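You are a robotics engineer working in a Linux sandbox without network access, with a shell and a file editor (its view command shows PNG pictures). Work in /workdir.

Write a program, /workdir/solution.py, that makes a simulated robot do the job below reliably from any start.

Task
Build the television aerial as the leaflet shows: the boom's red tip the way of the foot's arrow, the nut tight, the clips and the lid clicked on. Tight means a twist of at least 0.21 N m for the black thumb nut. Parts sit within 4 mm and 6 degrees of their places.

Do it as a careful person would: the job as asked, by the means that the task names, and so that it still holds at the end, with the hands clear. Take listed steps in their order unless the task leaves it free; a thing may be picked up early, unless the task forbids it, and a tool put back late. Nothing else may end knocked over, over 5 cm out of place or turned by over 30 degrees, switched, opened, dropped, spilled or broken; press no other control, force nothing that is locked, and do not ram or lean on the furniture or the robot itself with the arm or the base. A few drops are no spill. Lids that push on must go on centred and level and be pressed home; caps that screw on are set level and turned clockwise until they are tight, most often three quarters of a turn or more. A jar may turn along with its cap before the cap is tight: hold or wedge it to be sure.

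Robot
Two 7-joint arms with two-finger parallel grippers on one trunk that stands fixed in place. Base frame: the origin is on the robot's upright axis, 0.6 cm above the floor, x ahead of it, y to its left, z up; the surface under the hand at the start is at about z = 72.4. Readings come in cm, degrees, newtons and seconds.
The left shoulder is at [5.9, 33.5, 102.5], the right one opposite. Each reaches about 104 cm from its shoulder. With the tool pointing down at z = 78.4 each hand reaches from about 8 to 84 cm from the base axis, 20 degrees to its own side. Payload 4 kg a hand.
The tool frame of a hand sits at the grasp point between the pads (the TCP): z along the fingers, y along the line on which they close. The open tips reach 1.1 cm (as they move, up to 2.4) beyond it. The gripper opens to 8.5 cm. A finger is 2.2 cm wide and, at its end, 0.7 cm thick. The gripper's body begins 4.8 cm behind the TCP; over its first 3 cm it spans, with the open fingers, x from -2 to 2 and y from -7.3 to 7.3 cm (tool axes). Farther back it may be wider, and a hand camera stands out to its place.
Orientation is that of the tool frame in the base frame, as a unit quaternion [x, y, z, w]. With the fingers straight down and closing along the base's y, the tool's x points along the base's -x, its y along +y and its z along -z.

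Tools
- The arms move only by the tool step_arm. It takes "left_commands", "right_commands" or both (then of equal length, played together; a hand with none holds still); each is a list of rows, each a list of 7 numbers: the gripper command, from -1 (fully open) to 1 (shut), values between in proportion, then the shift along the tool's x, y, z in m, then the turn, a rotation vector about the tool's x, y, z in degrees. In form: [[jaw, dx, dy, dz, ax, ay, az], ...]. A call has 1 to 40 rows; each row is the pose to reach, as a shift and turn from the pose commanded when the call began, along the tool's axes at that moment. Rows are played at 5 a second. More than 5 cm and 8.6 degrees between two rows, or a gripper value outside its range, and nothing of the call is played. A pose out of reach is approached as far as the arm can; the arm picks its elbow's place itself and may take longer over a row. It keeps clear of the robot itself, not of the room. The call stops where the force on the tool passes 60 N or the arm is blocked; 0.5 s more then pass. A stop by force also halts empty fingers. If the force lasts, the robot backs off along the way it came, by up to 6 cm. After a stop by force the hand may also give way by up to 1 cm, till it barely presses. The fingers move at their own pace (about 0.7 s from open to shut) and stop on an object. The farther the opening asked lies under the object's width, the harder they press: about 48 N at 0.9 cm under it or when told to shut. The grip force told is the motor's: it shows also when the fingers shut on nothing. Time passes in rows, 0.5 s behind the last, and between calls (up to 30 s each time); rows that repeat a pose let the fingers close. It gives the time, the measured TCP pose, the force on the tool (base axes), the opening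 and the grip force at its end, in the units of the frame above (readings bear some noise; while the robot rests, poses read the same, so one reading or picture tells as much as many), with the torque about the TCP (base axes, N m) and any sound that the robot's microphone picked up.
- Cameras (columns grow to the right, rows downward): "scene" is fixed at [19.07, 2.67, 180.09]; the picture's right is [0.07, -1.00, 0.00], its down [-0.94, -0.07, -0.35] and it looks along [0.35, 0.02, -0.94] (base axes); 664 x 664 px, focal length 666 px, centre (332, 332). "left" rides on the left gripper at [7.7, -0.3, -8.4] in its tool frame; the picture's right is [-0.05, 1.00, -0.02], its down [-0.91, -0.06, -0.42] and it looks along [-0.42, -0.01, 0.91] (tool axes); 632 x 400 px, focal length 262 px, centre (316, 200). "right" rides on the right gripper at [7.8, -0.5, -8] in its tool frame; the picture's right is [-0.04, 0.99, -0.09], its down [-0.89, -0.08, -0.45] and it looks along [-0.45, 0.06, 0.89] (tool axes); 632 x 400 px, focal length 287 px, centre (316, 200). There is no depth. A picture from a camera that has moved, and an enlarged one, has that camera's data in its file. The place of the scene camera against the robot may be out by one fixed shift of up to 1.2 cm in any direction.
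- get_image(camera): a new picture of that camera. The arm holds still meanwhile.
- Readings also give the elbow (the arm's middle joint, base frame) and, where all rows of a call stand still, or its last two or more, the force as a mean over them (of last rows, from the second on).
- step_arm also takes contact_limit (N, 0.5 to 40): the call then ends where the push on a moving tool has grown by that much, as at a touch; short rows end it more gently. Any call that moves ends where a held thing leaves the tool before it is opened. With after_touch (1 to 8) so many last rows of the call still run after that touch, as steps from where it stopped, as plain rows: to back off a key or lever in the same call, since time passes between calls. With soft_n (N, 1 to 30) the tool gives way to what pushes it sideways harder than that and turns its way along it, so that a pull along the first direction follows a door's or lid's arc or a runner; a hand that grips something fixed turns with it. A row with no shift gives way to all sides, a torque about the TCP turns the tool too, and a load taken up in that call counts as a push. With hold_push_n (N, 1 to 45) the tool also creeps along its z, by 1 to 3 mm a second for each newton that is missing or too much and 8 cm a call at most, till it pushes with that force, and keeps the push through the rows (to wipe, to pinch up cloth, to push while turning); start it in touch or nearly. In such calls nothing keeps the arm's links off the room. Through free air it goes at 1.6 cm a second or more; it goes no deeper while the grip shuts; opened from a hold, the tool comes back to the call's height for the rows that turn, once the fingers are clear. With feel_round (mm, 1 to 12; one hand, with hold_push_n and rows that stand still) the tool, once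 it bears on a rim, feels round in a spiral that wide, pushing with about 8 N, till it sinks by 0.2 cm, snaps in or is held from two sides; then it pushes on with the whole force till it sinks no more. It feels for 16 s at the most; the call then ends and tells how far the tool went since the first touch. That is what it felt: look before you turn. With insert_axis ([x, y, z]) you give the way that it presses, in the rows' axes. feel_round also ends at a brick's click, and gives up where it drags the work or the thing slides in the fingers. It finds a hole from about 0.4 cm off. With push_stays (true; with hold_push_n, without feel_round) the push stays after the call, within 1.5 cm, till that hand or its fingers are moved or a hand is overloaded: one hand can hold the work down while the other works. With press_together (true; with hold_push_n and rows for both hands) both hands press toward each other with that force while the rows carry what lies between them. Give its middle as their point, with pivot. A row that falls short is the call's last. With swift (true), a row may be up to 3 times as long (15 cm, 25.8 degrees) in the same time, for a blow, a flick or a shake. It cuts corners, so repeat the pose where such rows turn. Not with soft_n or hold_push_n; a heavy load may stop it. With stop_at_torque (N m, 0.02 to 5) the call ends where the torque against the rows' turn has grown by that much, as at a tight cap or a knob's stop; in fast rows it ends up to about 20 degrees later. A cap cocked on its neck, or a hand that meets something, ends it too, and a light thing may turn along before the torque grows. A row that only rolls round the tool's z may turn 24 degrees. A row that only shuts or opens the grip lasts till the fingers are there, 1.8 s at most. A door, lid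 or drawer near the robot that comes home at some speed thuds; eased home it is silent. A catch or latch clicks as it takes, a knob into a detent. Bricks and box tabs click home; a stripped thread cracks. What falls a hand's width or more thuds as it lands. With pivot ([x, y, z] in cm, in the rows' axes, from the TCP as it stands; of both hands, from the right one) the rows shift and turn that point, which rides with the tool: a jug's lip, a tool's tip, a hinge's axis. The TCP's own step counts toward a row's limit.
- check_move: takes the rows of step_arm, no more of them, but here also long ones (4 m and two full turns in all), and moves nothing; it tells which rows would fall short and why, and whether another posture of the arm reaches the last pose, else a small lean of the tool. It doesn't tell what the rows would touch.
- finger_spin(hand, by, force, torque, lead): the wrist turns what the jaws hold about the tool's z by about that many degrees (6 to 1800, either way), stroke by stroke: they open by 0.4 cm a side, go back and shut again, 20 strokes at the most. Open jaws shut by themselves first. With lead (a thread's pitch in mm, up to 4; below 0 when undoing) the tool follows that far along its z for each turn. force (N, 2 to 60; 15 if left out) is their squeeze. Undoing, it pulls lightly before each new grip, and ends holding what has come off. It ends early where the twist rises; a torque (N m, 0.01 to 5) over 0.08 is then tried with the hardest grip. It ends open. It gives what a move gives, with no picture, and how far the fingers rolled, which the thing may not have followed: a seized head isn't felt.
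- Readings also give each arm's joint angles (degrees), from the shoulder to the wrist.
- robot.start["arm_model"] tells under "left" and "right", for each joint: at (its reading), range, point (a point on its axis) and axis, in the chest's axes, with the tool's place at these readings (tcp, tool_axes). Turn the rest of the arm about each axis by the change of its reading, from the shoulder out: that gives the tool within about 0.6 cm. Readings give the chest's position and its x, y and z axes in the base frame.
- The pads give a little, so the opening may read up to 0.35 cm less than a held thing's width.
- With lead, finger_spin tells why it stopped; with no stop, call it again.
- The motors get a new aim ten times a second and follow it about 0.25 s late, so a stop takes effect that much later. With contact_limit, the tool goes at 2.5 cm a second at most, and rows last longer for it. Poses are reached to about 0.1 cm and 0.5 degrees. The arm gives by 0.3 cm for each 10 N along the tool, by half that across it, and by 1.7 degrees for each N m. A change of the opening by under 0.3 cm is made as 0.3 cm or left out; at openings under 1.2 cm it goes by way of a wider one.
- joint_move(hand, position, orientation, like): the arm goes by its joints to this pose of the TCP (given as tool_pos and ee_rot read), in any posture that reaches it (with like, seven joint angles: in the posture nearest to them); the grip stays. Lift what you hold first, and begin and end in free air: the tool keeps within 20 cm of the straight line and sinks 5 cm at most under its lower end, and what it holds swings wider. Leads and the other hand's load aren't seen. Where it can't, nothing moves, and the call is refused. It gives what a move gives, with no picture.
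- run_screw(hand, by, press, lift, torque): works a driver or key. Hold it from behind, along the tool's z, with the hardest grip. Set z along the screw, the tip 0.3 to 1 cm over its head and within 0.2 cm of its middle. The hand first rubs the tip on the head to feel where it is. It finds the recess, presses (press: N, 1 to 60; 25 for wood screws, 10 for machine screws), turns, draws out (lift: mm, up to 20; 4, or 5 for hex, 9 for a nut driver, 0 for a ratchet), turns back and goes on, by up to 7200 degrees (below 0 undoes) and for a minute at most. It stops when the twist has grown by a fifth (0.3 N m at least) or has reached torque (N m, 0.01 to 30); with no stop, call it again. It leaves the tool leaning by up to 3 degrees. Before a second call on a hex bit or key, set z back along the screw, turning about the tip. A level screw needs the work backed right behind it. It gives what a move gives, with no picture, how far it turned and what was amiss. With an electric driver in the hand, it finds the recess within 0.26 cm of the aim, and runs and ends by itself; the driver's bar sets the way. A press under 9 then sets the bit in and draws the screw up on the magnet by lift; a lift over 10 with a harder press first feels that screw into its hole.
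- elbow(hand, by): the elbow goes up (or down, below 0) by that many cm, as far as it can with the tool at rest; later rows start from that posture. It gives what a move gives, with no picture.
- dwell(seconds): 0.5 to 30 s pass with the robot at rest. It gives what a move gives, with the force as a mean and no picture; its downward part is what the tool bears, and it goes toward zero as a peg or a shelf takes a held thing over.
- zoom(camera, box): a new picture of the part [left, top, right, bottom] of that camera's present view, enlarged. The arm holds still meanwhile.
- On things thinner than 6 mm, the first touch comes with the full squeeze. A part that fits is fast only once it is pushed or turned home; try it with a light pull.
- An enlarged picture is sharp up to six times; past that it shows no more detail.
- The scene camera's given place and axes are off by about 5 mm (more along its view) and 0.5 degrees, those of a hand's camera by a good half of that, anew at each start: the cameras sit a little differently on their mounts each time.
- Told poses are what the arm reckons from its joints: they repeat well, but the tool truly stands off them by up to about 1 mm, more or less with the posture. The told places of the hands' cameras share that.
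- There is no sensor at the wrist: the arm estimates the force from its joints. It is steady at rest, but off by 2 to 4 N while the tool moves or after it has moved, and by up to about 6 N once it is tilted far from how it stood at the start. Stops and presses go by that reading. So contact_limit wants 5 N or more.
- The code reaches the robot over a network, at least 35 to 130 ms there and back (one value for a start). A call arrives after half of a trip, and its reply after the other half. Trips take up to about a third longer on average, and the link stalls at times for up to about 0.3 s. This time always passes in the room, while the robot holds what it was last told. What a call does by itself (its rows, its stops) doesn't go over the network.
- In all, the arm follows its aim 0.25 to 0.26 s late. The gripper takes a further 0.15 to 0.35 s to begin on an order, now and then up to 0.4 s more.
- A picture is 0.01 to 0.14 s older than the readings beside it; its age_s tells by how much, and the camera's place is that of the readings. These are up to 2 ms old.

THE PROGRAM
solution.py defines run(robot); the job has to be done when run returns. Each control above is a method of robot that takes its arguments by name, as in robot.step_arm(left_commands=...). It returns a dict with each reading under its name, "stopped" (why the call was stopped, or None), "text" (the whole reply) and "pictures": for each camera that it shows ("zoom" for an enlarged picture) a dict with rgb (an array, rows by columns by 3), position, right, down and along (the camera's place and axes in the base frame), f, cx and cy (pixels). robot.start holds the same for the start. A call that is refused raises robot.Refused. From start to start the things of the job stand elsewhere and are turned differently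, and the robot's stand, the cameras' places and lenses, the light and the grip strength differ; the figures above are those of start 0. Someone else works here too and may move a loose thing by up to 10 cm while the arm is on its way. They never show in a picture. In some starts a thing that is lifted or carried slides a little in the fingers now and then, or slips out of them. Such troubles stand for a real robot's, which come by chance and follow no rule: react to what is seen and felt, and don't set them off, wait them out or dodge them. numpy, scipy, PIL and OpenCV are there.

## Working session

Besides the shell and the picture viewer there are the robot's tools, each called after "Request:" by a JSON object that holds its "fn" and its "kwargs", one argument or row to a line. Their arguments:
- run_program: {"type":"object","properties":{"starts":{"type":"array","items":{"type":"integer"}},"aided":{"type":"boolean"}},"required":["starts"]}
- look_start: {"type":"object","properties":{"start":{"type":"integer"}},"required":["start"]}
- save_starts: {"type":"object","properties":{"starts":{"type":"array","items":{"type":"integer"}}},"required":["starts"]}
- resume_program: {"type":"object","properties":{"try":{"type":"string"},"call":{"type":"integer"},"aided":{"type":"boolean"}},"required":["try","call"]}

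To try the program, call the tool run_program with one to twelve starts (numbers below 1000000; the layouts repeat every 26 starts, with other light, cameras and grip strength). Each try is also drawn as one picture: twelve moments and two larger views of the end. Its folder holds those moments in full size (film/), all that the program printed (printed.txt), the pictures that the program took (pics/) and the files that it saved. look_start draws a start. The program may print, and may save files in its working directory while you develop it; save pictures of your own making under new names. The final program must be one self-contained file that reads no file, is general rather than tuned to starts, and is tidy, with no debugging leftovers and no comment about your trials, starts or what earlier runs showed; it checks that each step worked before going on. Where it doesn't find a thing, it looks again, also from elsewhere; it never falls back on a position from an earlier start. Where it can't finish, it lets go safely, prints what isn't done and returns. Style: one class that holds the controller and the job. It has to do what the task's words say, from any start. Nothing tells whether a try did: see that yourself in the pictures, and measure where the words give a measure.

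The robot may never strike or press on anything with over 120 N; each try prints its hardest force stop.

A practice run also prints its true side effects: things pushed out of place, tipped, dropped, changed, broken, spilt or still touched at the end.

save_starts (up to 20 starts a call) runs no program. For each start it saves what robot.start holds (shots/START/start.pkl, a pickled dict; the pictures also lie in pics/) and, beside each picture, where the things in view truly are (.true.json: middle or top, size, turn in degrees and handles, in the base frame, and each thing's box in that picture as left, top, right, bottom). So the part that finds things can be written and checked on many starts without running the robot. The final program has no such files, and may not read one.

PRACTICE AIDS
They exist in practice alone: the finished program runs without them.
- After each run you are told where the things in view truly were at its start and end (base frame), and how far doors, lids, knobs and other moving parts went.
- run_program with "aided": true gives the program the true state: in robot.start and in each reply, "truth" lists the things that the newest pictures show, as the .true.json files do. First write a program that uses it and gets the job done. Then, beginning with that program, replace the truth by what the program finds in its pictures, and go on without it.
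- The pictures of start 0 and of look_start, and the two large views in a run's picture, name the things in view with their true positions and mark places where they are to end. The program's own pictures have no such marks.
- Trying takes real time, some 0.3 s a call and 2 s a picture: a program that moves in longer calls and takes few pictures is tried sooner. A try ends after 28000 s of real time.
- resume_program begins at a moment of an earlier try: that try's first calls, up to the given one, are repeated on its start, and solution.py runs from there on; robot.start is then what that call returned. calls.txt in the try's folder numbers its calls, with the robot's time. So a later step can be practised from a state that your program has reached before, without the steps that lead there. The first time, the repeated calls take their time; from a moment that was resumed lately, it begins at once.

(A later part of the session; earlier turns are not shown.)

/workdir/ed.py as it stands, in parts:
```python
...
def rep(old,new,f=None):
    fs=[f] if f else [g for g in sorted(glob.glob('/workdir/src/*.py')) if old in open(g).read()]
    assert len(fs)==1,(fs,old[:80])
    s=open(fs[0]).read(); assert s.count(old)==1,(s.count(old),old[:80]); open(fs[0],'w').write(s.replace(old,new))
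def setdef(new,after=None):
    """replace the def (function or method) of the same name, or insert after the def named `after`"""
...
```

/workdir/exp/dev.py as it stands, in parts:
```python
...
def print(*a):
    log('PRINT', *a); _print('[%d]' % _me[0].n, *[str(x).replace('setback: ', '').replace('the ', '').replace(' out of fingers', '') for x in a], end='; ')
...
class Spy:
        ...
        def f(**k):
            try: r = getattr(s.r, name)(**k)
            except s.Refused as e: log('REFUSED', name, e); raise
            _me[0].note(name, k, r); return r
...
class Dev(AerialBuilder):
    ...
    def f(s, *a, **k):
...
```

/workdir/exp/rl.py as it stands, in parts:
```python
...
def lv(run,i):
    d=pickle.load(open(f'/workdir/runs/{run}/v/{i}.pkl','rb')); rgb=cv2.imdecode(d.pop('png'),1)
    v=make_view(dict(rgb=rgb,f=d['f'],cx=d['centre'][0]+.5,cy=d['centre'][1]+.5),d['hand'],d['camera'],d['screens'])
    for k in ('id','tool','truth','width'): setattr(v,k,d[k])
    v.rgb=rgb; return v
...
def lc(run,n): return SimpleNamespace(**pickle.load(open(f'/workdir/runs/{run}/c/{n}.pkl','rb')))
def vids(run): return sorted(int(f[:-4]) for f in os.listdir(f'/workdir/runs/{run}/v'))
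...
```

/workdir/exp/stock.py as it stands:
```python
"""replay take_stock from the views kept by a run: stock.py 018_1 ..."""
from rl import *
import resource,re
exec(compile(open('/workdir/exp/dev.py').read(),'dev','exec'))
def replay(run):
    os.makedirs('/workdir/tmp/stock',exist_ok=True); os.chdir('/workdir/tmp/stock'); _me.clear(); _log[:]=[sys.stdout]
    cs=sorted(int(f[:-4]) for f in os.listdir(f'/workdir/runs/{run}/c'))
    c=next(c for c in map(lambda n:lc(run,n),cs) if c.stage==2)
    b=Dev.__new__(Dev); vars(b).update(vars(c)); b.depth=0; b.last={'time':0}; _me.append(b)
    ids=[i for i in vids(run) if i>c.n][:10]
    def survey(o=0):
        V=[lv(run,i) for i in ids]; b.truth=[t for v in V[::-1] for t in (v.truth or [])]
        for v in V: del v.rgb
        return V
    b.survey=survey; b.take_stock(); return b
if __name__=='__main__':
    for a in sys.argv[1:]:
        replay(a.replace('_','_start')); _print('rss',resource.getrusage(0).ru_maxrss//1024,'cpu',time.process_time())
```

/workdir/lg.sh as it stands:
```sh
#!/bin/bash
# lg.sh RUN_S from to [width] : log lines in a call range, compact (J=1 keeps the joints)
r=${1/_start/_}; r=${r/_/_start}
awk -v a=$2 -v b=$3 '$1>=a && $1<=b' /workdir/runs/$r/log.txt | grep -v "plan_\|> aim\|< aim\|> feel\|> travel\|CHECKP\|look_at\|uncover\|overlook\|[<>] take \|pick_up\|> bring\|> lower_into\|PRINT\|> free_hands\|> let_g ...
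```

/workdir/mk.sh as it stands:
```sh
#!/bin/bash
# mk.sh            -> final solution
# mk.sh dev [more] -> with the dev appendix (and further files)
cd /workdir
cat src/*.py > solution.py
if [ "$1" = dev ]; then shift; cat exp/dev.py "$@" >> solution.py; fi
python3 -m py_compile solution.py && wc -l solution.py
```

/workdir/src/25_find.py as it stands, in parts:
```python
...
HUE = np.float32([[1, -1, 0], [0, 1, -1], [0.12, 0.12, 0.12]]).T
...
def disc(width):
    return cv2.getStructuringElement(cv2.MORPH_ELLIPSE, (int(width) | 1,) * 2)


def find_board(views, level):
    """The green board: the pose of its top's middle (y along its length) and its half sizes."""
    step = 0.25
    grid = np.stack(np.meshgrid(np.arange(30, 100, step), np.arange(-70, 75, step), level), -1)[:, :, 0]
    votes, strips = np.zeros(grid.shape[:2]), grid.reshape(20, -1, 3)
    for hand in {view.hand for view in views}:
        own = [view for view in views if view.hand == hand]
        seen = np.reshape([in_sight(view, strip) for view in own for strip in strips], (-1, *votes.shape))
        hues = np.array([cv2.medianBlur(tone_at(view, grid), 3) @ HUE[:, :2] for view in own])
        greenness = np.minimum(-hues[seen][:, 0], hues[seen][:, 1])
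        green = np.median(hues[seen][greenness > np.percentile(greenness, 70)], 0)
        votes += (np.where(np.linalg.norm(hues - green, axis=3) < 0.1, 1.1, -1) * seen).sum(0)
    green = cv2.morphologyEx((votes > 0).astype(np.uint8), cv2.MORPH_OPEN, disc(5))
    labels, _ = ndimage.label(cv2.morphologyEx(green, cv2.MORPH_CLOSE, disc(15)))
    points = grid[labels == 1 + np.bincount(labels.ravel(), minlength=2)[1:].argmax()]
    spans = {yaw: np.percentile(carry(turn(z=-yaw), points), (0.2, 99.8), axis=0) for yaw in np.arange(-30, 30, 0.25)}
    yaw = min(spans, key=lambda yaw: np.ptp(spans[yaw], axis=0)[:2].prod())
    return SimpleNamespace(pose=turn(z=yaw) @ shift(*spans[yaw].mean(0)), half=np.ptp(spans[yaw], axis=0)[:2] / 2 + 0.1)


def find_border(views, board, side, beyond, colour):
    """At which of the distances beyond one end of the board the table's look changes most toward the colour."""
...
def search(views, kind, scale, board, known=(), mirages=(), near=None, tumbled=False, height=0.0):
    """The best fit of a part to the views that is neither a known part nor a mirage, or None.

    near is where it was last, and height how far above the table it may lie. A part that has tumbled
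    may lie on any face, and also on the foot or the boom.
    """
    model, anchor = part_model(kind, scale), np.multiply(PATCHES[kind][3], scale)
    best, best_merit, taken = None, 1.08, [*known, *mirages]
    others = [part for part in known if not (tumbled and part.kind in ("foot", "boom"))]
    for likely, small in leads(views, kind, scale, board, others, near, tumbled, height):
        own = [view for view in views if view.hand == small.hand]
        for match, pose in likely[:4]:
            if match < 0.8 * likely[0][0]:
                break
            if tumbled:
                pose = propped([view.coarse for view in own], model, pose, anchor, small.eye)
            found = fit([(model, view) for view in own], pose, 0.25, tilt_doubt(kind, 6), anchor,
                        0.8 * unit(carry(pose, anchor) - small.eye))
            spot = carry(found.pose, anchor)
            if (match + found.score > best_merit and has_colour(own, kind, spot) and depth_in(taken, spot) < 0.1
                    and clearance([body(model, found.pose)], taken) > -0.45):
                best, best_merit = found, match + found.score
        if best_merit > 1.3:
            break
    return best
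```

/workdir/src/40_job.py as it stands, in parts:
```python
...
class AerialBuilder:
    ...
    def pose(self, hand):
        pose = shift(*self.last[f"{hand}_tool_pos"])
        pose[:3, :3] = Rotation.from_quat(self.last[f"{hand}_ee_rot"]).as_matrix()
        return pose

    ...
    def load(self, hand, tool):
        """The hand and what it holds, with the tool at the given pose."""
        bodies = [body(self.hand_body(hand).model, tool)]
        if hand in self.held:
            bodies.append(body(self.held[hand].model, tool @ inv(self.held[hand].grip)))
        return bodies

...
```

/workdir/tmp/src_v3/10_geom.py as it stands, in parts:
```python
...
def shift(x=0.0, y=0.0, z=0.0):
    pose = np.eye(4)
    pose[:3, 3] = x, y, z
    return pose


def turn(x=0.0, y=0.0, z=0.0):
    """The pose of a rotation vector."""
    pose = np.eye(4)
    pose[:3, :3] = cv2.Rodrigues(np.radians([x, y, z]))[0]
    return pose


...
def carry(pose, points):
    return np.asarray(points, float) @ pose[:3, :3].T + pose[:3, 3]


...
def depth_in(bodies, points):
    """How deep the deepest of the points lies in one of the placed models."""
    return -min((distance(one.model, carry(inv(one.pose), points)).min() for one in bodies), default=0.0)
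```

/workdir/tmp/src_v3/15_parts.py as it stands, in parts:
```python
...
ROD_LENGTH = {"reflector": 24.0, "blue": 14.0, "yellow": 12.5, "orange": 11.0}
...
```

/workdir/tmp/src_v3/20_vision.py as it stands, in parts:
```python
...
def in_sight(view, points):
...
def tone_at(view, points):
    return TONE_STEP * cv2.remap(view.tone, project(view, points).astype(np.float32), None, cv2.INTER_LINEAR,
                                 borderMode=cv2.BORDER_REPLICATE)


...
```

```bash
cd /workdir/exp && export OMP_NUM_THREADS=1; cat > q2.py <<'E'
from rl import *
D=pickle.load(open('/workdir/tmp/D.pkl','rb'))
K=np.array(['orange' if d[0]=='022_start17' and d[4][0]<40 else d[3] for d in D]); T=np.array([d[5]@HUE for d in D]); G=np.array([d[6]@HUE for d in D]); dist=np.array([d[8] for d in D])
q=(0,1,3,10,50,90,97,99,100)
def show(name,x,ks):
    for k in ks: print(name,k,(K==k).sum(),np.percentile(x[K==k],q))
show('red',T[:,0],('yellow','orange')); show('red-G',T[:,0]-G[:,0],('yellow','orange')); show('red-.7G',T[:,0]-.7*G[:,0],('yellow','orange'))
show('warm',T[:,0]+T[:,1],('yellow','orange','blue','reflector')); show('warm-G',T[:,0]+T[:,1]-G[:,0]-G[:,1],('yellow','orange','blue','reflector'))
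print(np.percentile(G,q,axis=0).T)
for d,k,t,g in zip(D,K,T,G):
    if k=='orange' and t[0]-g[0]<.6 or k=='yellow' and t[0]-g[0]>.47: print(d[:3],k,t,g,round(d[7]),round(d[8]))
E
python3 q2.py
```

```text
red yellow 302 [0.02 0.03 0.05 0.08 0.2  0.26 0.3  0.34 0.35]
red orange 307 [0.36 0.4  0.42 0.47 0.62 0.73 0.77 0.79 0.8 ]
red-G yellow 302 [0.22 0.27 0.28 0.31 0.39 0.44 0.46 0.47 0.47]
red-G orange 307 [0.59 0.62 0.65 0.69 0.82 0.92 0.96 0.97 1.01]
red-.7G yellow 302 [0.16 0.21 0.21 0.24 0.34 0.38 0.41 0.42 0.44]
red-.7G orange 307 [0.52 0.56 0.58 0.63 0.76 0.87 0.9  0.91 0.93]
warm yellow 302 [0.69 0.78 0.84 0.98 1.35 1.81 2.01 2.05 2.1 ]
warm orange 307 [0.73 0.77 0.78 0.91 1.25 1.63 1.9  1.98 2.12]
warm blue 288 [-1.15 -1.12 -1.07 -1.01 -0.81 -0.58 -0.47 -0.    0.07]
warm reflector 124 [-0.14 -0.12 -0.1  -0.07  0.03  0.1   0.17  0.19  0.2 ]
warm-G yellow 302 [0.66 0.81 0.89 1.03 1.4  1.84 2.   2.11 2.16]
warm-G orange 307 [0.74 0.8  0.85 0.95 1.28 1.64 1.94 2.01 2.14]
warm-G blue 288 [-1.12 -1.02 -0.98 -0.94 -0.75 -0.57 -0.46  0.07  0.11]
warm-G reflector 124 [-0.02  0.02  0.03  0.05  0.08  0.12  0.13  0.15  0.16]
[[-0.33 -0.33 -0.32 -0.26 -0.2  -0.14 -0.13 -0.12 -0.12]
 [ 0.03  0.03  0.05  0.06  0.16  0.22  0.25  0.25  0.25]
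 [ 0.47  0.47  0.47  0.48  0.53  0.58  0.62  0.63  0.63]]
('021_start60', 'right', 64) yellow [0.35 0.95 0.54] [-0.12  0.15  0.49] 85 44
('021_start60', 'right', 52) yellow [0.35 0.91 0.61] [-0.12  0.15  0.49] 93 42
('022_start13', 'right', 64) orange [0.36 0.44 0.73] [-0.23  0.18  0.62] 91 40
('022_start19', 'right', 70) orange [0.39 0.55 0.69] [-0.21  0.21  0.63] 1 41
('022_start20', 'right', 52) yellow [0.28 1.73 0.5 ] [-0.19  0.17  0.53] 89 48
```

```bash
cd /workdir/exp && export OMP_NUM_THREADS=1; cat >> q2.py <<'E'
print()
for a in (0,.5,.75,1):
  for b in (0,.1,.2,.3):
    x=T[:,0]-a*G[:,0]-b*(T[:,1]-a*G[:,1]); y,o=x[K=='yellow'],x[K=='orange']
    print(a,b,'y %.2f+-%.3f max %.2f  o %.2f+-%.3f min %.2f  z %.1f'%(y.mean(),y.std(),y.max(),o.mean(),o.std(),o.min(),(o.mean()-y.mean())/(y.std()+o.std())))
m=(K=='yellow')|(K=='orange'); X=np.c_[T,G,np.ones(len(T))][m]; w=np.linalg.lstsq(X,K[m]=='orange',rcond=None)[0]; x=X@w/w[0]; y,o=x[K[m]=='yellow'],x[K[m]=='orange']; print(w/w[0],(o.mean()-y.mean())/(y.std()+o.std()),y.max(),o.min())
E
python3 q2.py | tail -18
```

```text
0 0 y 0.19+-0.067 max 0.35  o 0.61+-0.097 min 0.36  z 2.6
0 0.1 y 0.07+-0.073 max 0.26  o 0.54+-0.096 min 0.31  z 2.8
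0 0.2 y -0.05+-0.089 max 0.18  o 0.48+-0.101 min 0.26  z 2.8
0 0.3 y -0.17+-0.111 max 0.12  o 0.41+-0.112 min 0.10  z 2.6
0.5 0 y 0.29+-0.054 max 0.41  o 0.71+-0.090 min 0.47  z 2.9
0.5 0.1 y 0.18+-0.061 max 0.33  o 0.65+-0.089 min 0.44  z 3.2
0.5 0.2 y 0.06+-0.078 max 0.25  o 0.59+-0.094 min 0.38  z 3.1
0.5 0.3 y -0.05+-0.101 max 0.20  o 0.54+-0.104 min 0.23  z 2.8
0.75 0 y 0.34+-0.051 max 0.44  o 0.76+-0.089 min 0.53  z 3.0
0.75 0.1 y 0.23+-0.057 max 0.36  o 0.70+-0.087 min 0.50  z 3.3
0.75 0.2 y 0.12+-0.075 max 0.29  o 0.65+-0.091 min 0.44  z 3.2
0.75 0.3 y 0.02+-0.098 max 0.25  o 0.60+-0.102 min 0.30  z 2.9
1 0 y 0.39+-0.050 max 0.47  o 0.81+-0.089 min 0.59  z 3.1
1 0.1 y 0.28+-0.055 max 0.39  o 0.76+-0.086 min 0.56  z 3.4
1 0.2 y 0.18+-0.072 max 0.33  o 0.71+-0.091 min 0.50  z 3.2
1 0.3 y 0.08+-0.096 max 0.29  o 0.66+-0.101 min 0.36  z 3.0
[ 1.   -0.14 -0.03 -1.01  0.01  0.71 -0.57] 3.5742542170598393 0.1420497448240083 0.32536025472793373
```

```bash
cd /workdir && python3 - <<'E'
from ed import *
setdef('''
def find_board(views, level):
    """The green board: the pose of its top's middle (y along its length), its half sizes, its hue in each camera."""
    step, greens = 0.25, {}
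    grid = np.stack(np.meshgrid(np.arange(30, 100, step), np.arange(-70, 75, step), level), -1)[:, :, 0]
    votes, strips = np.zeros(grid.shape[:2]), grid.reshape(20, -1, 3)
    for hand in {view.hand for view in views}:
        own = [view for view in views if view.hand == hand]
        seen = np.reshape([in_sight(view, strip) for view in own for strip in strips], (-1, *votes.shape))
        hues = np.array([cv2.medianBlur(tone_at(view, grid), 3) @ HUE[:, :2] for view in own])
        greenness = np.minimum(-hues[seen][:, 0], hues[seen][:, 1])
        greens[hand] = np.median(hues[seen][greenness > np.percentile(greenness, 70)], 0)
        votes += (np.where(np.linalg.norm(hues - greens[hand], axis=3) < 0.1, 1.1, -1) * seen).sum(0)
    green = cv2.morphologyEx((votes > 0).astype(np.uint8), cv2.MORPH_OPEN, disc(5))
    labels, _ = ndimage.label(cv2.morphologyEx(green, cv2.MORPH_CLOSE, disc(15)))
    points = grid[labels == 1 + np.bincount(labels.ravel(), minlength=2)[1:].argmax()]
    spans = {yaw: np.percentile(carry(turn(z=-yaw), points), (0.2, 99.8), axis=0) for yaw in np.arange(-30, 30, 0.25)}
    yaw = min(spans, key=lambda yaw: np.ptp(spans[yaw], axis=0)[:2].prod())
    return SimpleNamespace(pose=turn(z=yaw) @ shift(*spans[yaw].mean(0)), hues=greens,
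                           half=np.ptp(spans[yaw], axis=0)[:2] / 2 + 0.1)
''')
setdef('''
def has_colour(views, kind, point, board):
    """Whether the point has the colour of this kind of rod's clip; the board shows each camera's colour cast."""
    hues = [tone_at(view, point[None, None])[0, 0] @ HUE[:, :2] - board.hues[view.hand]
            for view in views if in_sight(view, point[None])[0]]
    if kind not in ROD_LENGTH or not hues:
        return kind not in ROD_LENGTH
    red, yellow = np.median(hues, 0)
    if red + yellow > 0.45:
        return kind == ("orange" if red - 0.1 * yellow > 0.475 else "yellow")
    return kind == ("blue" if red + yellow < -0.22 else "reflector")
''')
rep("has_colour(own, kind, spot) and depth_in(taken, spot) < 0.1\n                    and clearance","has_colour(own, kind, spot, board)\n                    and depth_in(taken, spot) < 0.1 and clearance")
E
cd exp; export OMP_NUM_THREADS=1; cat > q.py <<'E'
from rl import *
D=pickle.load(open('/workdir/tmp/D.pkl','rb')); H={}
for run in sorted({d[0] for d in D})[int(sys.argv[1])::2]:
    cs=sorted(int(f[:-4]) for f in os.listdir(f'/workdir/runs/{run}/c')); c=lc(run,[c for c in cs if c>95][0]); V=[lv(run,i) for i in vids(run) if 42<i<=102]
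    H[run]=find_board(V,c.board.pose[2,3]).hues
D=[d for d in D if d[0] in H]
K=np.array(['orange' if d[0]=='022_start17' and d[4][0]<40 else d[3] for d in D]); X=np.array([d[5]@HUE[:,:2]-H[d[0]][d[1]] for d in D]); q=(0,1,3,10,50,90,97,99,100)
print('diff',np.percentile([d[6]@HUE[:,:2]-H[d[0]][d[1]] for d in D],(0,50,100),axis=0).T.ravel())
for k in ('yellow','orange'): print(k,np.percentile((X@[1,-.1])[K==k],q))
for k in ('blue','reflector'): print(k,np.percentile((X@[1,1])[K==k],q))
E
python3 q.py 0 & python3 q.py 1; wait; python3 stock.py 022_17 | cut -c1-150 | grep "find\|rss" | sed -E 's/\[[0-9, ]+\]//'
```

```text
diff [-0.01  0.01  0.03 -0.02 -0.    0.01]
yellow [0.12 0.13 0.16 0.24 0.31 0.37 0.39 0.39 0.41]
orange [0.59 0.61 0.63 0.66 0.8  0.89 0.92 0.93 0.93]
blue [-1.01 -1.01 -0.99 -0.91 -0.75 -0.57 -0.48 -0.43 -0.41]
reflector [-0.01  0.    0.03  0.05  0.09  0.13  0.15  0.17  0.17]
diff [-0.01  0.01  0.03 -0.02 -0.01  0.  ]
yellow [0.15 0.16 0.17 0.21 0.3  0.34 0.36 0.37 0.37]
orange [0.56 0.59 0.61 0.64 0.76 0.88 0.9  0.91 0.95]
blue [-1.11 -1.01 -0.97 -0.93 -0.75 -0.55 -0.43  0.1   0.11]
reflector [0.03 0.04 0.04 0.06 0.09 0.11 0.14 0.14 0.14]
  40    0.0  find boom  {} boomP(51.60 -6.97 73.28 y84.2 t0.2)  cpu 2
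  40    0.0  find yellow  {} yellowP(54.22 -44.57 74.08 y176.3 t89.2)  cpu 1
  40    0.0  find yellow  {} yellowP(72.57 -50.48 73.37 y174.6 t89.8)  cpu 2
  40    0.0  find orange  {} orangeP(38.01 -22.60 73.37 y-63.4 t88.1)  cpu 1
  40    0.0  find orange  {} orangeP(67.51 -39.63 73.24 y86.7 t0.6)  cpu 1
  40    0.0  find blue  {} blueP(50.04 -34.84 74.18 y80.8 t91.8)  cpu 1
  40    0.0  find blue  {} blueP(67.95 -34.22 73.25 y87.3 t0.5)  cpu 1
  40    0.0  find dipole  {} dipoleP(65.94 22.01 73.25 y70.9 t1.4)  cpu 1
  40    0.0  find lid  {} lidP(60.43 10.86 73.13 y99.4 t2.0)  cpu 2
  40    0.0  find reflector  {} reflectorP(68.32 28.47 73.21 y81.5 t0.5)  cpu 6
  40    0.0  find nut  {} nutP(72.94 -32.20 73.30 y0.0 t0.2)  cpu 2
  40    0.0  find balun  {} balunP(66.32 35.09 73.06 y53.9 t11.3)  cpu 1
rss 373 cpu 33.155616748
```

```bash
cd /workdir && sed -i 's/red - 0.1 \* yellow > 0.475/red - 0.1 * yellow > 0.48/' src/25_find.py && ./mk.sh dev
```

```text
1865 solution.py
```

Request:
{"fn": "run_program", "kwargs": {
  "starts": [22,23,24,25,39,40,41,42,43]
}}

```text
start 22: the program ran to its end; ended at 1435 s after 761 calls; force stops 0; side effects: none; picture: runs/023_start22/film.png
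truly, at the start (base frame, cm): aerial foot middle [65.9, 7.8, 78.3], turned 102.0 degrees; aerial boom middle [52.8, 3.6, 75.3], turned 87.0 degrees; green balun board middle [59.8, 28.7, 75.1], turned -92.0 degrees; black thumb nut middle [59.8, -14.9, 75.2], turned -109.0 degrees; long reflector rod middle [63.9, 43.9, 75.1], turned -128.0 degrees; folded dipole loop middle [65.2, 36.0, 75.9], turned 71.0 degrees; grey dipole lid middle [75.0, 27.2, 75.0], turned -1.0 degrees; blue director rod middle [49.4, -23.1, 75.1], turned -109.0 degrees; blue director rod middle [70.5, -39.9, 74.5], turned -92.0 degrees; yellow director rod middle [67.9, -22.7, 75.8], turned -167.0 degrees; yellow director rod middle [52.2, -32.3, 75.8], turned 19.0 degrees; orange director rod middle [53.2, -37.7, 74.8], turned -94.0 degrees; orange director rod middle [76.4, -28.0, 75.1], turned 10.0 degrees; green work board middle [63.5, 3.3, 73.9], turned -93.0 degrees; red valve middle [62.6, 51.3, 77.8], turned -113.0 degrees; aerial leaflet middle [89.3, 1.0, 86.6], turned -93.0 degrees
truly, at the end (base frame, cm): aerial foot middle [36.9, 3.4, 77.6], turned 88.0 degrees; aerial boom middle [36.9, 3.7, 79.9], turned 87.0 degrees; black thumb nut middle [36.9, 3.4, 81.4], turned 93.0 degrees; long reflector rod middle [36.1, -14.9, 81.0], turned 87.0 degrees; folded dipole loop middle [36.3, -9.2, 81.1], turned 87.0 degrees; grey dipole lid middle [36.3, -9.2, 83.0], turned -93.0 degrees; blue director rod middle [36.6, -4.1, 81.0], turned -92.0 degrees; blue director rod middle [36.8, 0.1, 81.0], turned -93.0 degrees; yellow director rod middle [37.3, 12.1, 81.0], turned -92.0 degrees; yellow director rod middle [37.1, 7.8, 81.0], turned 88.0 degrees; orange director rod middle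 [37.5, 16.5, 81.0], turned -91.0 degrees; orange director rod middle [37.7, 20.9, 81.0], turned -92.0 degrees; red valve middle [62.6, 51.3, 77.8], turned -113.0 degrees; black metal valve middle [62.9, 57.4, 77.6], turned -53.0 degrees; white cartridge fuse middle [68.7, 50.4, 75.5], turned -40.0 degrees; tall glass valve middle [75.0, 48.3, 78.9], turned -89.0 degrees
[160] nut slipped; [187] fingers missed nut; [192] nut isn't where it was; [369] lid slipped; [629] orange has shifted in fingers; [640] orange isn't where it was; [759] aerial is built; end: stage 15 calls 761 t 1435.4 cpu 101 MB 461

start 23: the program ran to its end; ended at 1302 s after 655 calls; force stops 0; side effects: none; picture: runs/023_start23/film.png
truly, at the start (base frame, cm): aerial foot middle [64.5, 11.4, 78.6], turned -72.0 degrees; aerial boom middle [53.4, 6.1, 75.7], turned 95.0 degrees; green balun board middle [58.3, 27.2, 75.5], turned 39.0 degrees; black thumb nut middle [80.6, -21.3, 75.6], turned 116.0 degrees; long reflector rod middle [66.5, 49.4, 75.3], turned 94.0 degrees; folded dipole loop middle [60.8, 37.2, 76.3], turned -165.0 degrees; grey dipole lid middle [69.1, 43.5, 75.4], turned 164.0 degrees; blue director rod middle [61.1, -21.6, 76.2], turned -87.0 degrees; blue director rod middle [81.5, -33.0, 75.4], turned -85.0 degrees; yellow director rod middle [64.8, -31.8, 75.5], turned -80.0 degrees; yellow director rod middle [58.8, -27.3, 76.2], turned 109.0 degrees; orange director rod middle [40.1, -15.1, 74.7], turned 41.0 degrees; orange director rod middle [63.7, -7.9, 75.5], turned 43.0 degrees; green work board middle [64.4, 7.4, 74.4], turned -85.0 degrees
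truly, at the end (base frame, cm): aerial foot middle [37.5, 2.9, 77.9], turned 96.0 degrees; aerial boom middle [37.5, 3.2, 80.2], turned 96.0 degrees; black thumb nut middle [37.5, 2.9, 81.6], turned 98.0 degrees; long reflector rod middle [39.5, -14.8, 81.2], turned 97.0 degrees; folded dipole loop middle [38.9, -9.3, 81.3], turned -83.0 degrees; grey dipole lid middle [38.9, -9.3, 83.2], turned -83.0 degrees; blue director rod middle [38.3, -4.3, 81.2], turned -83.0 degrees; blue director rod middle [37.9, -0.3, 81.2], turned -83.0 degrees; yellow director rod middle [36.6, 11.4, 81.2], turned -83.0 degrees; yellow director rod middle [37.0, 7.2, 81.2], turned 97.0 degrees; orange director rod middle [35.6, 19.8, 81.2], turned -83.0 degrees; orange director rod middle [36.1, 15.6, 81.2], turned -83.0 degrees; red valve middle [56.7, 55.0, 78.1], turned -105.0 degrees; black metal valve middle [56.2, 60.9, 77.9], turned -45.0 degrees; tall glass valve middle [62.8, 55.5, 79.7], turned -115.0 degrees; white cartridge fuse middle [62.3, 61.4, 75.9], turned -85.0 degrees
[125] fingers met something over boom; [191] no way to grip nut; [204] no way to grip nut; [653] aerial is built; end: stage 15 calls 655 t 1302.0 cpu 69 MB 386

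start 24: the program ran to its end; ended at 1116 s after 567 calls; force stops 0; side effects: none; picture: runs/023_start24/film.png
truly, at the start (base frame, cm): aerial foot middle [76.6, -6.4, 76.9], turned 78.0 degrees; aerial boom middle [57.6, 0.5, 73.8], turned -95.0 degrees; green balun board middle [67.7, 21.5, 73.7], turned -91.0 degrees; black thumb nut middle [64.0, 17.4, 73.8], turned -156.0 degrees; long reflector rod middle [73.0, 36.6, 74.4], turned -91.0 degrees; folded dipole loop middle [70.8, 30.5, 74.5], turned 88.0 degrees; grey dipole lid middle [75.1, 22.1, 73.6], turned -45.0 degrees; blue director rod middle [59.9, -29.7, 74.4], turned 87.0 degrees; blue director rod middle [76.3, -39.5, 73.7], turned -3.0 degrees; yellow director rod middle [64.2, -1.1, 73.7], turned -178.0 degrees; yellow director rod middle [52.8, -40.7, 73.0], turned -53.0 degrees; orange director rod middle [60.6, -21.0, 74.4], turned -78.0 degrees; orange director rod middle [67.2, -44.6, 72.9], turned 46.0 degrees; red valve middle [69.7, 47.9, 76.3], turned -115.0 degrees; green work board middle [69.0, -0.2, 72.5], turned -95.0 degrees; tall glass valve middle [75.9, 47.4, 78.0], turned -125.0 degrees
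truly, at the end (base frame, cm): aerial foot middle [40.4, 3.6, 76.1], turned 85.0 degrees; aerial boom middle [40.5, 4.0, 78.5], turned 85.0 degrees; black thumb nut middle [40.4, 3.6, 79.9], turned 170.0 degrees; long reflector rod middle [38.9, -14.5, 79.5], turned -94.0 degrees; folded dipole loop middle [39.4, -8.9, 79.7], turned 85.0 degrees; grey dipole lid middle [39.4, -8.9, 81.6], turned -95.0 degrees; blue director rod middle [39.8, -3.8, 79.5], turned 85.0 degrees; blue director rod middle [40.2, 0.4, 79.5], turned -95.0 degrees; yellow director rod middle [40.9, 8.1, 79.5], turned -95.0 degrees; yellow director rod middle [41.2, 12.4, 79.5], turned -95.0 degrees; orange director rod middle [41.6, 16.7, 79.5], turned -94.0 degrees; orange director rod middle [42.0, 21.1, 79.5], turned -94.0 degrees; red valve middle [69.7, 47.9, 76.3], turned -115.0 degrees; black metal valve middle [70.2, 53.9, 76.1], turned -55.0 degrees; green work board middle [68.9, -0.2, 72.5], turned -95.0 degrees; tall glass valve middle [75.9, 47.4, 78.0], turned -125.0 degrees
[565] aerial is built; end: stage 15 calls 567 t 1116.0 cpu 69 MB 398

start 25: the program ran to its end; ended at 1192 s after 621 calls; force stops 0; side effects: none; picture: runs/023_start25/film.png
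truly, at the start (base frame, cm): aerial foot middle [70.6, 9.8, 77.4], turned 4.0 degrees; aerial boom middle [58.7, 6.5, 74.5], turned 89.0 degrees; green balun board middle [66.2, 28.0, 74.3], turned 65.0 degrees; black thumb nut middle [64.5, -4.2, 74.4], turned -98.0 degrees; long reflector rod middle [70.2, 45.3, 74.3], turned -58.0 degrees; folded dipole loop middle [69.3, 35.3, 75.1], turned -77.0 degrees; grey dipole lid middle [65.7, 21.1, 74.2], turned 159.0 degrees; blue director rod middle [46.7, -11.7, 73.5], turned 167.0 degrees; blue director rod middle [78.5, -36.5, 73.5], turned -93.0 degrees; yellow director rod middle [59.9, -18.9, 75.0], turned 96.0 degrees; yellow director rod middle [58.7, -29.3, 74.3], turned 166.0 degrees; orange director rod middle [74.5, -16.2, 75.0], turned 164.0 degrees; orange director rod middle [85.7, -23.0, 73.7], turned 10.0 degrees; green work board middle [69.5, 6.5, 73.1], turned -91.0 degrees
truly, at the end (base frame, cm): aerial foot middle [43.3, 3.5, 76.6], turned 91.0 degrees; aerial boom middle [43.3, 3.8, 78.9], turned 92.0 degrees; black thumb nut middle [43.3, 3.5, 80.3], turned 3.0 degrees; long reflector rod middle [43.8, -14.2, 79.9], turned 92.0 degrees; folded dipole loop middle [43.6, -8.8, 80.1], turned -89.0 degrees; grey dipole lid middle [43.6, -8.8, 81.9], turned 91.0 degrees; blue director rod middle [43.5, -3.8, 79.9], turned -89.0 degrees; blue director rod middle [43.4, 0.2, 79.9], turned -89.0 degrees; yellow director rod middle [43.2, 7.7, 79.9], turned 92.0 degrees; yellow director rod middle [43.1, 11.9, 79.9], turned -88.0 degrees; orange director rod middle [42.9, 16.1, 79.9], turned 92.0 degrees; orange director rod middle [85.6, -23.0, 73.7], turned 8.0 degrees; red valve middle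 [62.0, 55.6, 76.5], turned -140.0 degrees; black metal valve middle [67.4, 60.6, 76.9], turned -51.0 degrees; tall glass valve middle [73.6, 54.2, 78.8], turned -121.0 degrees; gold valve middle [67.5, 66.8, 77.1], turned -81.0 degrees
[156] boom slipped; [328] balun slipped; [614] no way to grip orange; [616] no way to grip orange; [618] no way to grip orange; [619] no way to grip orange; [619] no way to grip orange; [619] no way to grip orange; [619] no way to grip orange; [619] not done: orange; end: stage 15 calls 621 t 1191.4 cpu 101 MB 372

start 39: the program ran to its end; ended at 1285 s after 632 calls; force stops 0; side effects: none; picture: runs/023_start39/film.png
truly, at the start (base frame, cm): aerial foot middle [71.5, 4.5, 77.9], turned 82.0 degrees; aerial boom middle [57.4, 2.3, 74.6], turned 85.0 degrees; green balun board middle [65.8, 25.0, 74.4], turned 95.0 degrees; black thumb nut middle [79.9, -23.2, 74.5], turned 98.0 degrees; long reflector rod middle [70.5, 39.0, 75.2], turned 82.0 degrees; folded dipole loop middle [71.1, 32.2, 75.3], turned -79.0 degrees; grey dipole lid middle [75.6, 25.5, 74.3], turned -173.0 degrees; blue director rod middle [58.5, -26.4, 75.2], turned 109.0 degrees; blue director rod middle [69.5, -39.7, 74.2], turned -87.0 degrees; yellow director rod middle [76.9, -32.9, 74.4], turned -84.0 degrees; yellow director rod middle [56.9, -33.2, 75.2], turned -58.0 degrees; orange director rod middle [43.2, -19.5, 73.7], turned -180.0 degrees; orange director rod middle [71.9, -23.5, 74.4], turned 5.0 degrees; green work board middle [68.6, 1.7, 73.2], turned -95.0 degrees
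truly, at the end (base frame, cm): aerial foot middle [41.9, 3.1, 77.1], turned 83.0 degrees; aerial boom middle [41.9, 3.4, 79.7], turned 84.0 degrees; black thumb nut middle [41.9, 3.1, 81.2], turned 34.0 degrees; long reflector rod middle [39.8, -16.4, 80.8], turned 82.0 degrees; folded dipole loop middle [40.4, -10.4, 80.9], turned -96.0 degrees; grey dipole lid middle [40.4, -10.4, 82.9], turned 84.0 degrees; blue director rod middle [41.0, -4.9, 80.8], turned 84.0 degrees; blue director rod middle [41.5, -0.5, 80.8], turned -96.0 degrees; yellow director rod middle [42.9, 12.4, 80.8], turned -96.0 degrees; yellow director rod middle [42.4, 7.7, 80.8], turned -95.0 degrees; orange director rod middle [43.4, 17.0, 80.8], turned -95.0 degrees; orange director rod middle [43.9, 21.6, 80.8], turned -94.0 degrees; red valve middle [69.1, 49.7, 77.1], turned -115.0 degrees; black metal valve middle [69.6, 55.8, 76.9], turned -55.0 degrees; tall glass valve middle [75.4, 49.2, 78.8], turned -125.0 degrees; green work board middle [68.6, 1.7, 73.2], turned -95.0 degrees
[180] no way to grip nut; [193] no way to grip nut; [206] no way to grip nut; [630] aerial is built; end: stage 15 calls 632 t 1284.6 cpu 67 MB 440

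start 40: the program ran to its end; ended at 1215 s after 637 calls; force stops 0; side effects: none; picture: runs/023_start40/film.png
truly, at the start (base frame, cm): aerial foot middle [67.3, -20.2, 78.6], turned -80.0 degrees; aerial boom middle [53.2, -11.4, 75.5], turned 85.0 degrees; green balun board middle [62.0, 4.8, 75.3], turned 71.0 degrees; black thumb nut middle [64.1, -51.1, 75.4], turned -10.0 degrees; long reflector rod middle [73.2, 24.5, 75.3], turned 74.0 degrees; folded dipole loop middle [66.6, 19.4, 76.2], turned -91.0 degrees; grey dipole lid middle [75.7, 8.4, 75.2], turned -8.0 degrees; blue director rod middle [52.5, -46.0, 75.3], turned 34.0 degrees; blue director rod middle [71.9, -45.9, 75.3], turned -83.0 degrees; yellow director rod middle [67.3, -37.4, 76.0], turned -105.0 degrees; yellow director rod middle [38.3, -30.7, 74.5], turned 141.0 degrees; orange director rod middle [53.7, -35.9, 76.0], turned 102.0 degrees; orange director rod middle [71.1, -43.5, 76.0], turned 78.0 degrees; green work board middle [64.5, -12.1, 74.1], turned -95.0 degrees
truly, at the end (base frame, cm): aerial foot middle [39.2, 3.6, 77.8], turned 85.0 degrees; aerial boom middle [39.2, 4.0, 80.3], turned 85.0 degrees; black thumb nut middle [39.2, 3.6, 81.7], turned 33.0 degrees; long reflector rod middle [37.5, -15.0, 81.3], turned 84.0 degrees; folded dipole loop middle [38.0, -9.2, 81.5], turned -95.0 degrees; grey dipole lid middle [38.0, -9.2, 83.4], turned -95.0 degrees; blue director rod middle [38.5, -4.0, 81.3], turned -95.0 degrees; blue director rod middle [38.9, 0.3, 81.3], turned -95.0 degrees; yellow director rod middle [39.9, 12.6, 81.3], turned -93.0 degrees; yellow director rod middle [39.5, 8.2, 81.3], turned -94.0 degrees; orange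 director rod middle [40.3, 17.1, 81.3], turned 87.0 degrees; orange director rod middle [40.7, 21.5, 81.3], turned 86.0 degrees; red valve middle [60.9, 35.0, 77.3], turned -141.0 degrees; green work board middle [64.5, -12.1, 74.1], turned -95.0 degrees; aerial leaflet middle [91.6, -14.5, 86.6], turned -95.0 degrees; tall glass valve middle [71.5, 35.4, 79.6], turned -125.0 degrees
[303] lid slipped; [635] aerial is built; end: stage 15 calls 637 t 1214.5 cpu 81 MB 348

start 41: the program ran to its end; ended at 624 s after 229 calls; force stops 0; side effects: none; picture: runs/023_start41/film.png
truly, at the start (base frame, cm): aerial foot middle [67.9, 16.5, 78.3], turned 78.0 degrees; aerial boom middle [50.9, 9.0, 75.4], turned 94.0 degrees; green balun board middle [55.1, 35.7, 75.2], turned 142.0 degrees; black thumb nut middle [74.5, -25.3, 75.3], turned -40.0 degrees; long reflector rod middle [58.9, 53.1, 74.9], turned 94.0 degrees; folded dipole loop middle [60.8, 40.9, 76.0], turned -140.0 degrees; grey dipole lid middle [57.5, 6.3, 75.1], turned -26.0 degrees; blue director rod middle [58.7, -16.9, 75.9], turned -105.0 degrees; blue director rod middle [72.1, -21.8, 75.9], turned -92.0 degrees; yellow director rod middle [65.5, -31.0, 74.5], turned 106.0 degrees; yellow director rod middle [55.4, -12.1, 75.9], turned 96.0 degrees; orange director rod middle [54.6, -22.8, 75.9], turned -88.0 degrees; orange director rod middle [74.6, -12.2, 75.2], turned 41.0 degrees; green work board middle [62.1, 12.2, 74.1], turned -86.0 degrees; aerial leaflet middle [89.9, 16.5, 87.0], turned -88.0 degrees
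truly, at the end (base frame, cm): aerial foot middle [35.4, 3.0, 77.5], turned 94.0 degrees; aerial boom middle [35.4, 3.2, 79.8], turned 94.0 degrees; green balun board middle [55.1, 35.7, 75.2], turned 142.0 degrees; black thumb nut middle [35.4, 3.0, 81.1], turned 158.0 degrees; long reflector rod middle [58.4, 54.2, 74.5], turned 53.0 degrees; folded dipole loop middle [36.2, -9.1, 80.9], turned -86.0 degrees; grey dipole lid middle [59.6, 30.1, 75.1], turned 49.0 degrees; blue director rod middle [58.7, -16.9, 75.9], turned -105.0 degrees; blue director rod middle [72.1, -21.8, 75.9], turned -92.0 degrees; yellow director rod middle [65.5, -31.0, 74.5], turned 106.0 degrees; yellow director rod middle [55.4, -12.1, 75.9], turned 96.0 degrees; orange director rod middle [54.6, -22.8, 75.9], turned -88.0 degrees; orange director rod middle [74.7, -12.2, 75.2], turned 43.0 degrees; red valve middle [55.6, 59.9, 77.8], turned -106.0 degrees; tall glass valve middle [61.7, 60.3, 79.5], turned -116.0 degrees; black metal valve middle [55.2, 65.8, 77.6], turned -46.0 degrees
[219] fingers missed reflector; [224] no way to grip reflector; [225] no way to grip reflector; [226] no way to grip reflector; [227] no way to grip reflector; [228] no way to grip reflector; [228] no way to grip reflector; [228] not done: reflector, balun, lid, blue, blue, yellow, yellow, orange, orange; end: stage 7 calls 229 t 623.6 cpu 81 MB 394

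start 42: the program ran to its end; ended at 1101 s after 587 calls; force stops 0; side effects: none; picture: runs/023_start42/film.png
truly, at the start (base frame, cm): aerial foot middle [71.1, 4.0, 78.5], turned 170.0 degrees; aerial boom middle [58.2, -0.2, 75.6], turned 87.0 degrees; green balun board middle [68.9, 20.7, 75.4], turned -18.0 degrees; black thumb nut middle [62.3, -15.4, 75.6], turned 122.0 degrees; long reflector rod middle [71.6, 35.1, 76.1], turned 73.0 degrees; folded dipole loop middle [70.5, 28.4, 76.3], turned -102.0 degrees; grey dipole lid middle [75.3, 21.4, 75.3], turned 103.0 degrees; blue director rod middle [58.6, -23.9, 76.1], turned 84.0 degrees; blue director rod middle [62.7, -39.7, 75.5], turned -142.0 degrees; yellow director rod middle [58.1, -29.3, 76.1], turned -108.0 degrees; yellow director rod middle [77.1, -32.3, 75.5], turned 126.0 degrees; orange director rod middle [73.8, -23.7, 76.1], turned 177.0 degrees; orange director rod middle [79.5, -43.5, 75.6], turned 52.0 degrees; green work board middle [69.2, -0.4, 74.3], turned -93.0 degrees
truly, at the end (base frame, cm): aerial foot middle [42.3, 2.8, 77.7], turned 87.0 degrees; aerial boom middle [42.3, 3.0, 80.0], turned 88.0 degrees; black thumb nut middle [42.3, 2.8, 81.3], turned 2.0 degrees; long reflector rod middle [41.5, -14.6, 81.0], turned 87.0 degrees; folded dipole loop middle [41.7, -9.3, 81.1], turned -92.0 degrees; grey dipole lid middle [41.7, -9.3, 82.9], turned 88.0 degrees; blue director rod middle [41.9, -4.4, 81.0], turned 87.0 degrees; blue director rod middle [42.1, -0.4, 81.0], turned -92.0 degrees; yellow director rod middle [42.4, 6.9, 81.0], turned -93.0 degrees; yellow director rod middle [42.6, 11.0, 81.0], turned -92.0 degrees; orange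 director rod middle [42.8, 15.1, 81.0], turned 88.0 degrees; orange director rod middle [79.5, -43.4, 75.6], turned 53.0 degrees; red valve middle [68.6, 47.9, 77.9], turned -113.0 degrees; black metal valve middle [68.9, 53.7, 77.7], turned -53.0 degrees; green work board middle [69.2, -0.4, 74.3], turned -93.0 degrees; tall glass valve middle [74.5, 47.6, 79.5], turned -123.0 degrees
[325] blue slipped; [395] blue slipped; [425] blue can't be handed over as it is held; [581] no way to grip orange; [583] no way to grip orange; [585] no way to grip orange; [585] no way to grip orange; [585] no way to grip orange; [585] no way to grip orange; [585] no way to grip orange; [585] not done: orange; end: stage 15 calls 587 t 1101.2 cpu 82 MB 425

start 43: the program ran to its end; ended at 1099 s after 540 calls; force stops 0; side effects: none; picture: runs/023_start43/film.png
truly, at the start (base frame, cm): aerial foot middle [63.7, -9.9, 77.4], turned -60.0 degrees; aerial boom middle [51.8, -6.7, 74.3], turned 84.0 degrees; green balun board middle [66.4, 35.2, 73.8], turned -127.0 degrees; black thumb nut middle [73.1, -32.1, 74.2], turned 82.0 degrees; long reflector rod middle [68.4, 28.6, 74.8], turned -99.0 degrees; folded dipole loop middle [65.9, 21.9, 75.0], turned -109.0 degrees; grey dipole lid middle [60.6, 10.9, 74.0], turned -81.0 degrees; blue director rod middle [50.4, -33.3, 74.1], turned 81.0 degrees; blue director rod middle [68.1, -34.1, 74.8], turned -93.0 degrees; yellow director rod middle [71.5, -50.1, 73.4], turned -92.0 degrees; yellow director rod middle [52.9, -44.4, 74.1], turned -146.0 degrees; orange director rod middle [38.8, -23.9, 73.3], turned -63.0 degrees; orange director rod middle [67.6, -39.5, 74.8], turned -94.0 degrees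; green work board middle [63.5, -6.0, 72.9], turned -96.0 degrees
truly, at the end (base frame, cm): aerial foot middle [36.4, 3.2, 76.6], turned 84.0 degrees; aerial boom middle [36.4, 3.5, 79.0], turned 84.0 degrees; black thumb nut middle [36.4, 3.2, 80.4], turned -87.0 degrees; long reflector rod middle [34.5, -15.2, 80.0], turned -96.0 degrees; folded dipole loop middle [35.1, -9.5, 80.2], turned -96.0 degrees; grey dipole lid middle [35.1, -9.5, 82.1], turned -96.0 degrees; blue director rod middle [35.6, -4.4, 80.0], turned -96.0 degrees; blue director rod middle [36.0, -0.2, 80.0], turned -95.0 degrees; yellow director rod middle [37.3, 12.0, 80.0], turned -95.0 degrees; yellow director rod middle [36.8, 7.6, 80.0], turned -96.0 degrees; orange director rod middle [37.7, 16.4, 80.0], turned 84.0 degrees; orange director rod middle [38.1, 20.8, 80.0], turned -95.0 degrees; black metal valve middle [65.5, 48.1, 76.5], turned -56.0 degrees; green work board middle [63.5, -6.0, 72.9], turned -96.0 degrees; tall glass valve middle [71.1, 41.4, 78.4], turned -126.0 degrees; aerial leaflet middle [91.2, -11.6, 85.7], turned -96.0 degrees
[211] reflector slipped; [280] lid slipped; [429] no way to grip yellow; [539] aerial is built; end: stage 15 calls 540 t 1099.0 cpu 75 MB 421
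```

```bash
cd /workdir && ./lg.sh 023_23 176 218 150 | grep -v "joint\| \. [lr] \|> recover\|> withdraw"; echo; ./lg.sh 023_41 208 226 170 | grep -v "joint\|> recover\|> withdraw"; cd exp; export OMP_NUM_THREADS=1; python3 rl.py 023_25:64 023_42:64 023_41:215 023_41:223
```

```text
178 refit_aerial sc 0.86 n356 mv [ 0. -0.01 0.02] 0.0 []
178 > past_others footP(37.40 2.97 74.11 y95.4 t0.1) [view view]
178 < past_others [view view]
178 refit footP(37.40 2.97 74.12 y95.4 t0.1) True sc 0.86 n358 mv [-0. -0. 0.01] 0.1 
178 > past_others boomP(37.41 2.97 79.40 y95.4 t0.1) [view view]
178 < past_others [view view]
178 refit boomP(37.42 2.90 79.34 y95.5 t0.1) True sc 0.91 n301 mv [ 0.01 -0.07 -0.07] 0.1 
178 > install nut@0
178 > place_foot
178 > fetch nut P(37.41 2.97 80.85 y95.4 t0.1)
178 > move_aside nutP(80.48 -21.46 74.85 y-0.0 t0.3)
180 > inspect right nutP(80.48 -21.46 74.85 y-0.0 t0.3)
183 > past_others nutP(80.48 -21.46 74.85 y-0.0 t0.3) [view view]
183 < past_others [view view]
183 refit nutP(80.62 -21.33 74.76 y0.0 t0.7) sc 0.87 sc 0.87 n112 mv [ 0.14 0.14 -0.09] 0.9 sc 0.68 n144 mv [0.03 0. 0.16] 1.7
183 > past_others blueP(80.10 -32.95 75.45 y-1.6 t91.5) [view]
183 < past_others [view]
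183 refit blueP(80.09 -32.88 75.44 y-2.6 t91.6) True sc 0.76 n150 mv [-0.01 0.07 -0.02] 1.0 
183 > close_on right nutP(80.62 -21.33 74.76 y0.0 t0.7) 336 4.19
187 > set_down right
187 > free_place right
187 < free_place P(77.10 -21.51 74.76 y0.0 t0.0)
191 > place_foot
191 RAISE no way to grip the nut
192 > install nut@0
192 > place_foot
192 > fetch nut P(37.41 2.97 80.85 y95.4 t0.1)
192 > move_aside nutP(77.12 -21.51 74.74 y-0.1 t0.1)
193 > inspect right nutP(77.12 -21.51 74.74 y-0.1 t0.1)
196 > past_others nutP(77.12 -21.51 74.74 y-0.1 t0.1) [view view]
196 < past_others [view view]
196 refit nutP(77.13 -21.48 74.74 y-0.1 t0.9) sc 0.88 sc 0.88 n114 mv [0.01 0.03 0. ] 0.8 sc 0.67 n136 mv [0.05 0.01 0.14] 3.9
196 > close_on right nutP(77.13 -21.48 74.74 y-0.1 t0.9) 336 4.19
200 > set_down right
200 > free_place right
200 < free_place P(77.39 -24.50 74.76 y-0.3 t0.0)
204 > place_foot
204 RAISE no way to grip the nut
205 > install nut@0
205 > place_foot
205 > fetch nut P(37.41 2.97 80.85 y95.4 t0.1)
205 > move_aside nutP(77.36 -24.51 74.74 y-0.5 t0.3)
206 > inspect right nutP(77.36 -24.51 74.74 y-0.5 t0.3)
209 > past_others nutP(77.36 -24.51 74.74 y-0.5 t0.3) [view view]
209 < past_others [view view]
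209 refit nutP(77.40 -24.55 74.73 y-0.5 t0.5) sc 0.86 sc 0.86 n126 mv [ 0.03 -0.04 -0.01] 0.8 sc 0.63 n170 mv [ 0.01 -0.01 0.15] 1.3
209 > past_others blueP(80.09 -32.88 75.44 y-2.6 t91.6) [view]
209 < past_others [view]
209 refit blueP(80.11 -32.86 75.46 y-2.9 t91.8) True sc 0.75 n155 mv [0.02 0.01 0.03] 0.3 
209 > close_on right nutP(77.40 -24.55 74.73 y-0.5 t0.5) 330 4.19
213 > set_down right
213 > free_place right
213 < free_place P(71.17 -25.10 74.76 y-39.5 t0.0)
217 > place_foot
218 > inspect right nutP(71.20 -25.06 74.71 y-39.6 t0.3)

208 . l 2 T(36.31 -9.12 83.43 y4 l0,0) F [-0.2,0.9,0.7] w 4.46 g 0.1 
209 . l 6 T(36.29 -9.10 89.87 y4 l0,0) F [-1.0,-1.4,1.0] w 4.46 g 0.1 
209 > check_seated left dipoleP(36.27 -9.07 79.47 y94.3 t0.4) dipole@-12.8 0.40
210 . l 2 T(36.29 -9.10 89.87 y4 l0,0) F [-1.0,-1.1,1.0] w 8.5 g 0.0 
212 refit_aerial sc 0.85 n550 mv [ 0.01 -0.02 0.01] 0.1 []
212 > past_others boomP(35.40 2.92 78.99 y94.1 t0.3) [view view]
212 < past_others [view view]
212 refit boomP(35.40 2.92 79.00 y94.1 t0.3) True sc 0.88 n248 mv [-0. -0. 0.01] 0.0 
212 > past_others dipoleP(36.25 -9.06 79.38 y94.1 t0.3) [view view]
212 < past_others [view view]
212 refit dipoleP(36.29 -9.10 79.52 y94.3 t0.5) True sc 0.75 n508 mv [ 0.04 -0.04 0.14] 0.8 
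212 > install reflector@-18.5
212 > place_foot
212 > fetch reflector P(36.63 -14.39 79.36 y94.1 t0.3)
213 > inspect left reflectorP(58.55 54.47 74.59 y-78.7 t77.5)
215 > past_others reflectorP(58.55 54.47 74.59 y-78.7 t77.5) [view view]
215 < past_others [view view]
215 refit reflectorP(58.45 54.43 74.44 y-77.2 t74.4) sc 0.81 sc 0.81 n244 mv [-0.09 -0.04 -0.15] 4.4
215 > close_on left reflectorP(58.45 54.43 74.44 y-77.2 t74.4) 19203 2.21
216 . l 2 T(54.00 50.53 83.86 y11 l-5,5) F [-0.3,0.5,0.5] w 2.2 g 0.1 
217 . l 17 {6.0} T(53.55 51.06 77.51 y13 l-6,1) F [0.2,0.9,1.9] w 2.2 g 0.1 
218 . l 2 T(53.61 51.03 77.65 y13 l-6,1) F [-0.8,0.6,4.5] w 0.0 g 35.3 
219 . l 2 T(53.55 51.10 77.56 y13 l-6,1) F [-1.4,2.0,1.4] w 2.2 g 0.0 
219 RAISE the fingers missed the reflector
220 . l 5 T(54.14 50.98 82.62 y13 l-6,1) F [-1.7,1.4,1.1] w 2.2 g 0.0 
220 > install reflector@-18.5
220 > place_foot
220 > fetch reflector P(36.63 -14.39 79.36 y94.1 t0.3)
221 > inspect left reflectorP(58.45 54.43 74.44 y-77.2 t74.4)
222 . l 2 T(52.82 49.29 83.93 y11 l3,12) F [-0.5,0.5,2.1] w 8.53 g 0.0 
224 > past_others reflectorP(58.45 54.43 74.44 y-77.2 t74.4) [view view]
224 < past_others [view view]
224 refit reflectorP(57.95 55.61 74.52 y-70.3 t86.7) sc 0.81 sc 0.63 n258 mv [-0.27 0.43 -0.13] 6.7 sc 0.81 n234 mv [-0.23 0.74 0.21] 13.4 sc 0.55 n267 mv [ 0.2 -0.32 1.4
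224 RAISE no way to grip the reflector
225 . l 5 T(52.52 48.27 88.83 y11 l4,12) F [-2.6,-0.1,-0.1] w 8.53 g 0.1 
225 > install reflector@-18.5
225 > place_foot
225 > fetch reflector P(36.63 -14.39 79.36 y94.1 t0.3)
225 > move_aside reflectorP(57.95 55.61 74.52 y-70.3 t86.7)
225 RAISE no way to grip the reflector
226 . l 5 T(52.27 47.18 93.67 y11 l3,12) F [-1.6,-0.7,-1.0] w 8.53 g 0.0 
226 > install reflector@-18.5
226 > place_foot
226 > fetch reflector P(36.63 -14.39 79.36 y94.1 t0.3)
226 > move_aside reflectorP(57.95 55.61 74.52 y-70.3 t86.7)
226 RAISE no way to grip the reflector
```

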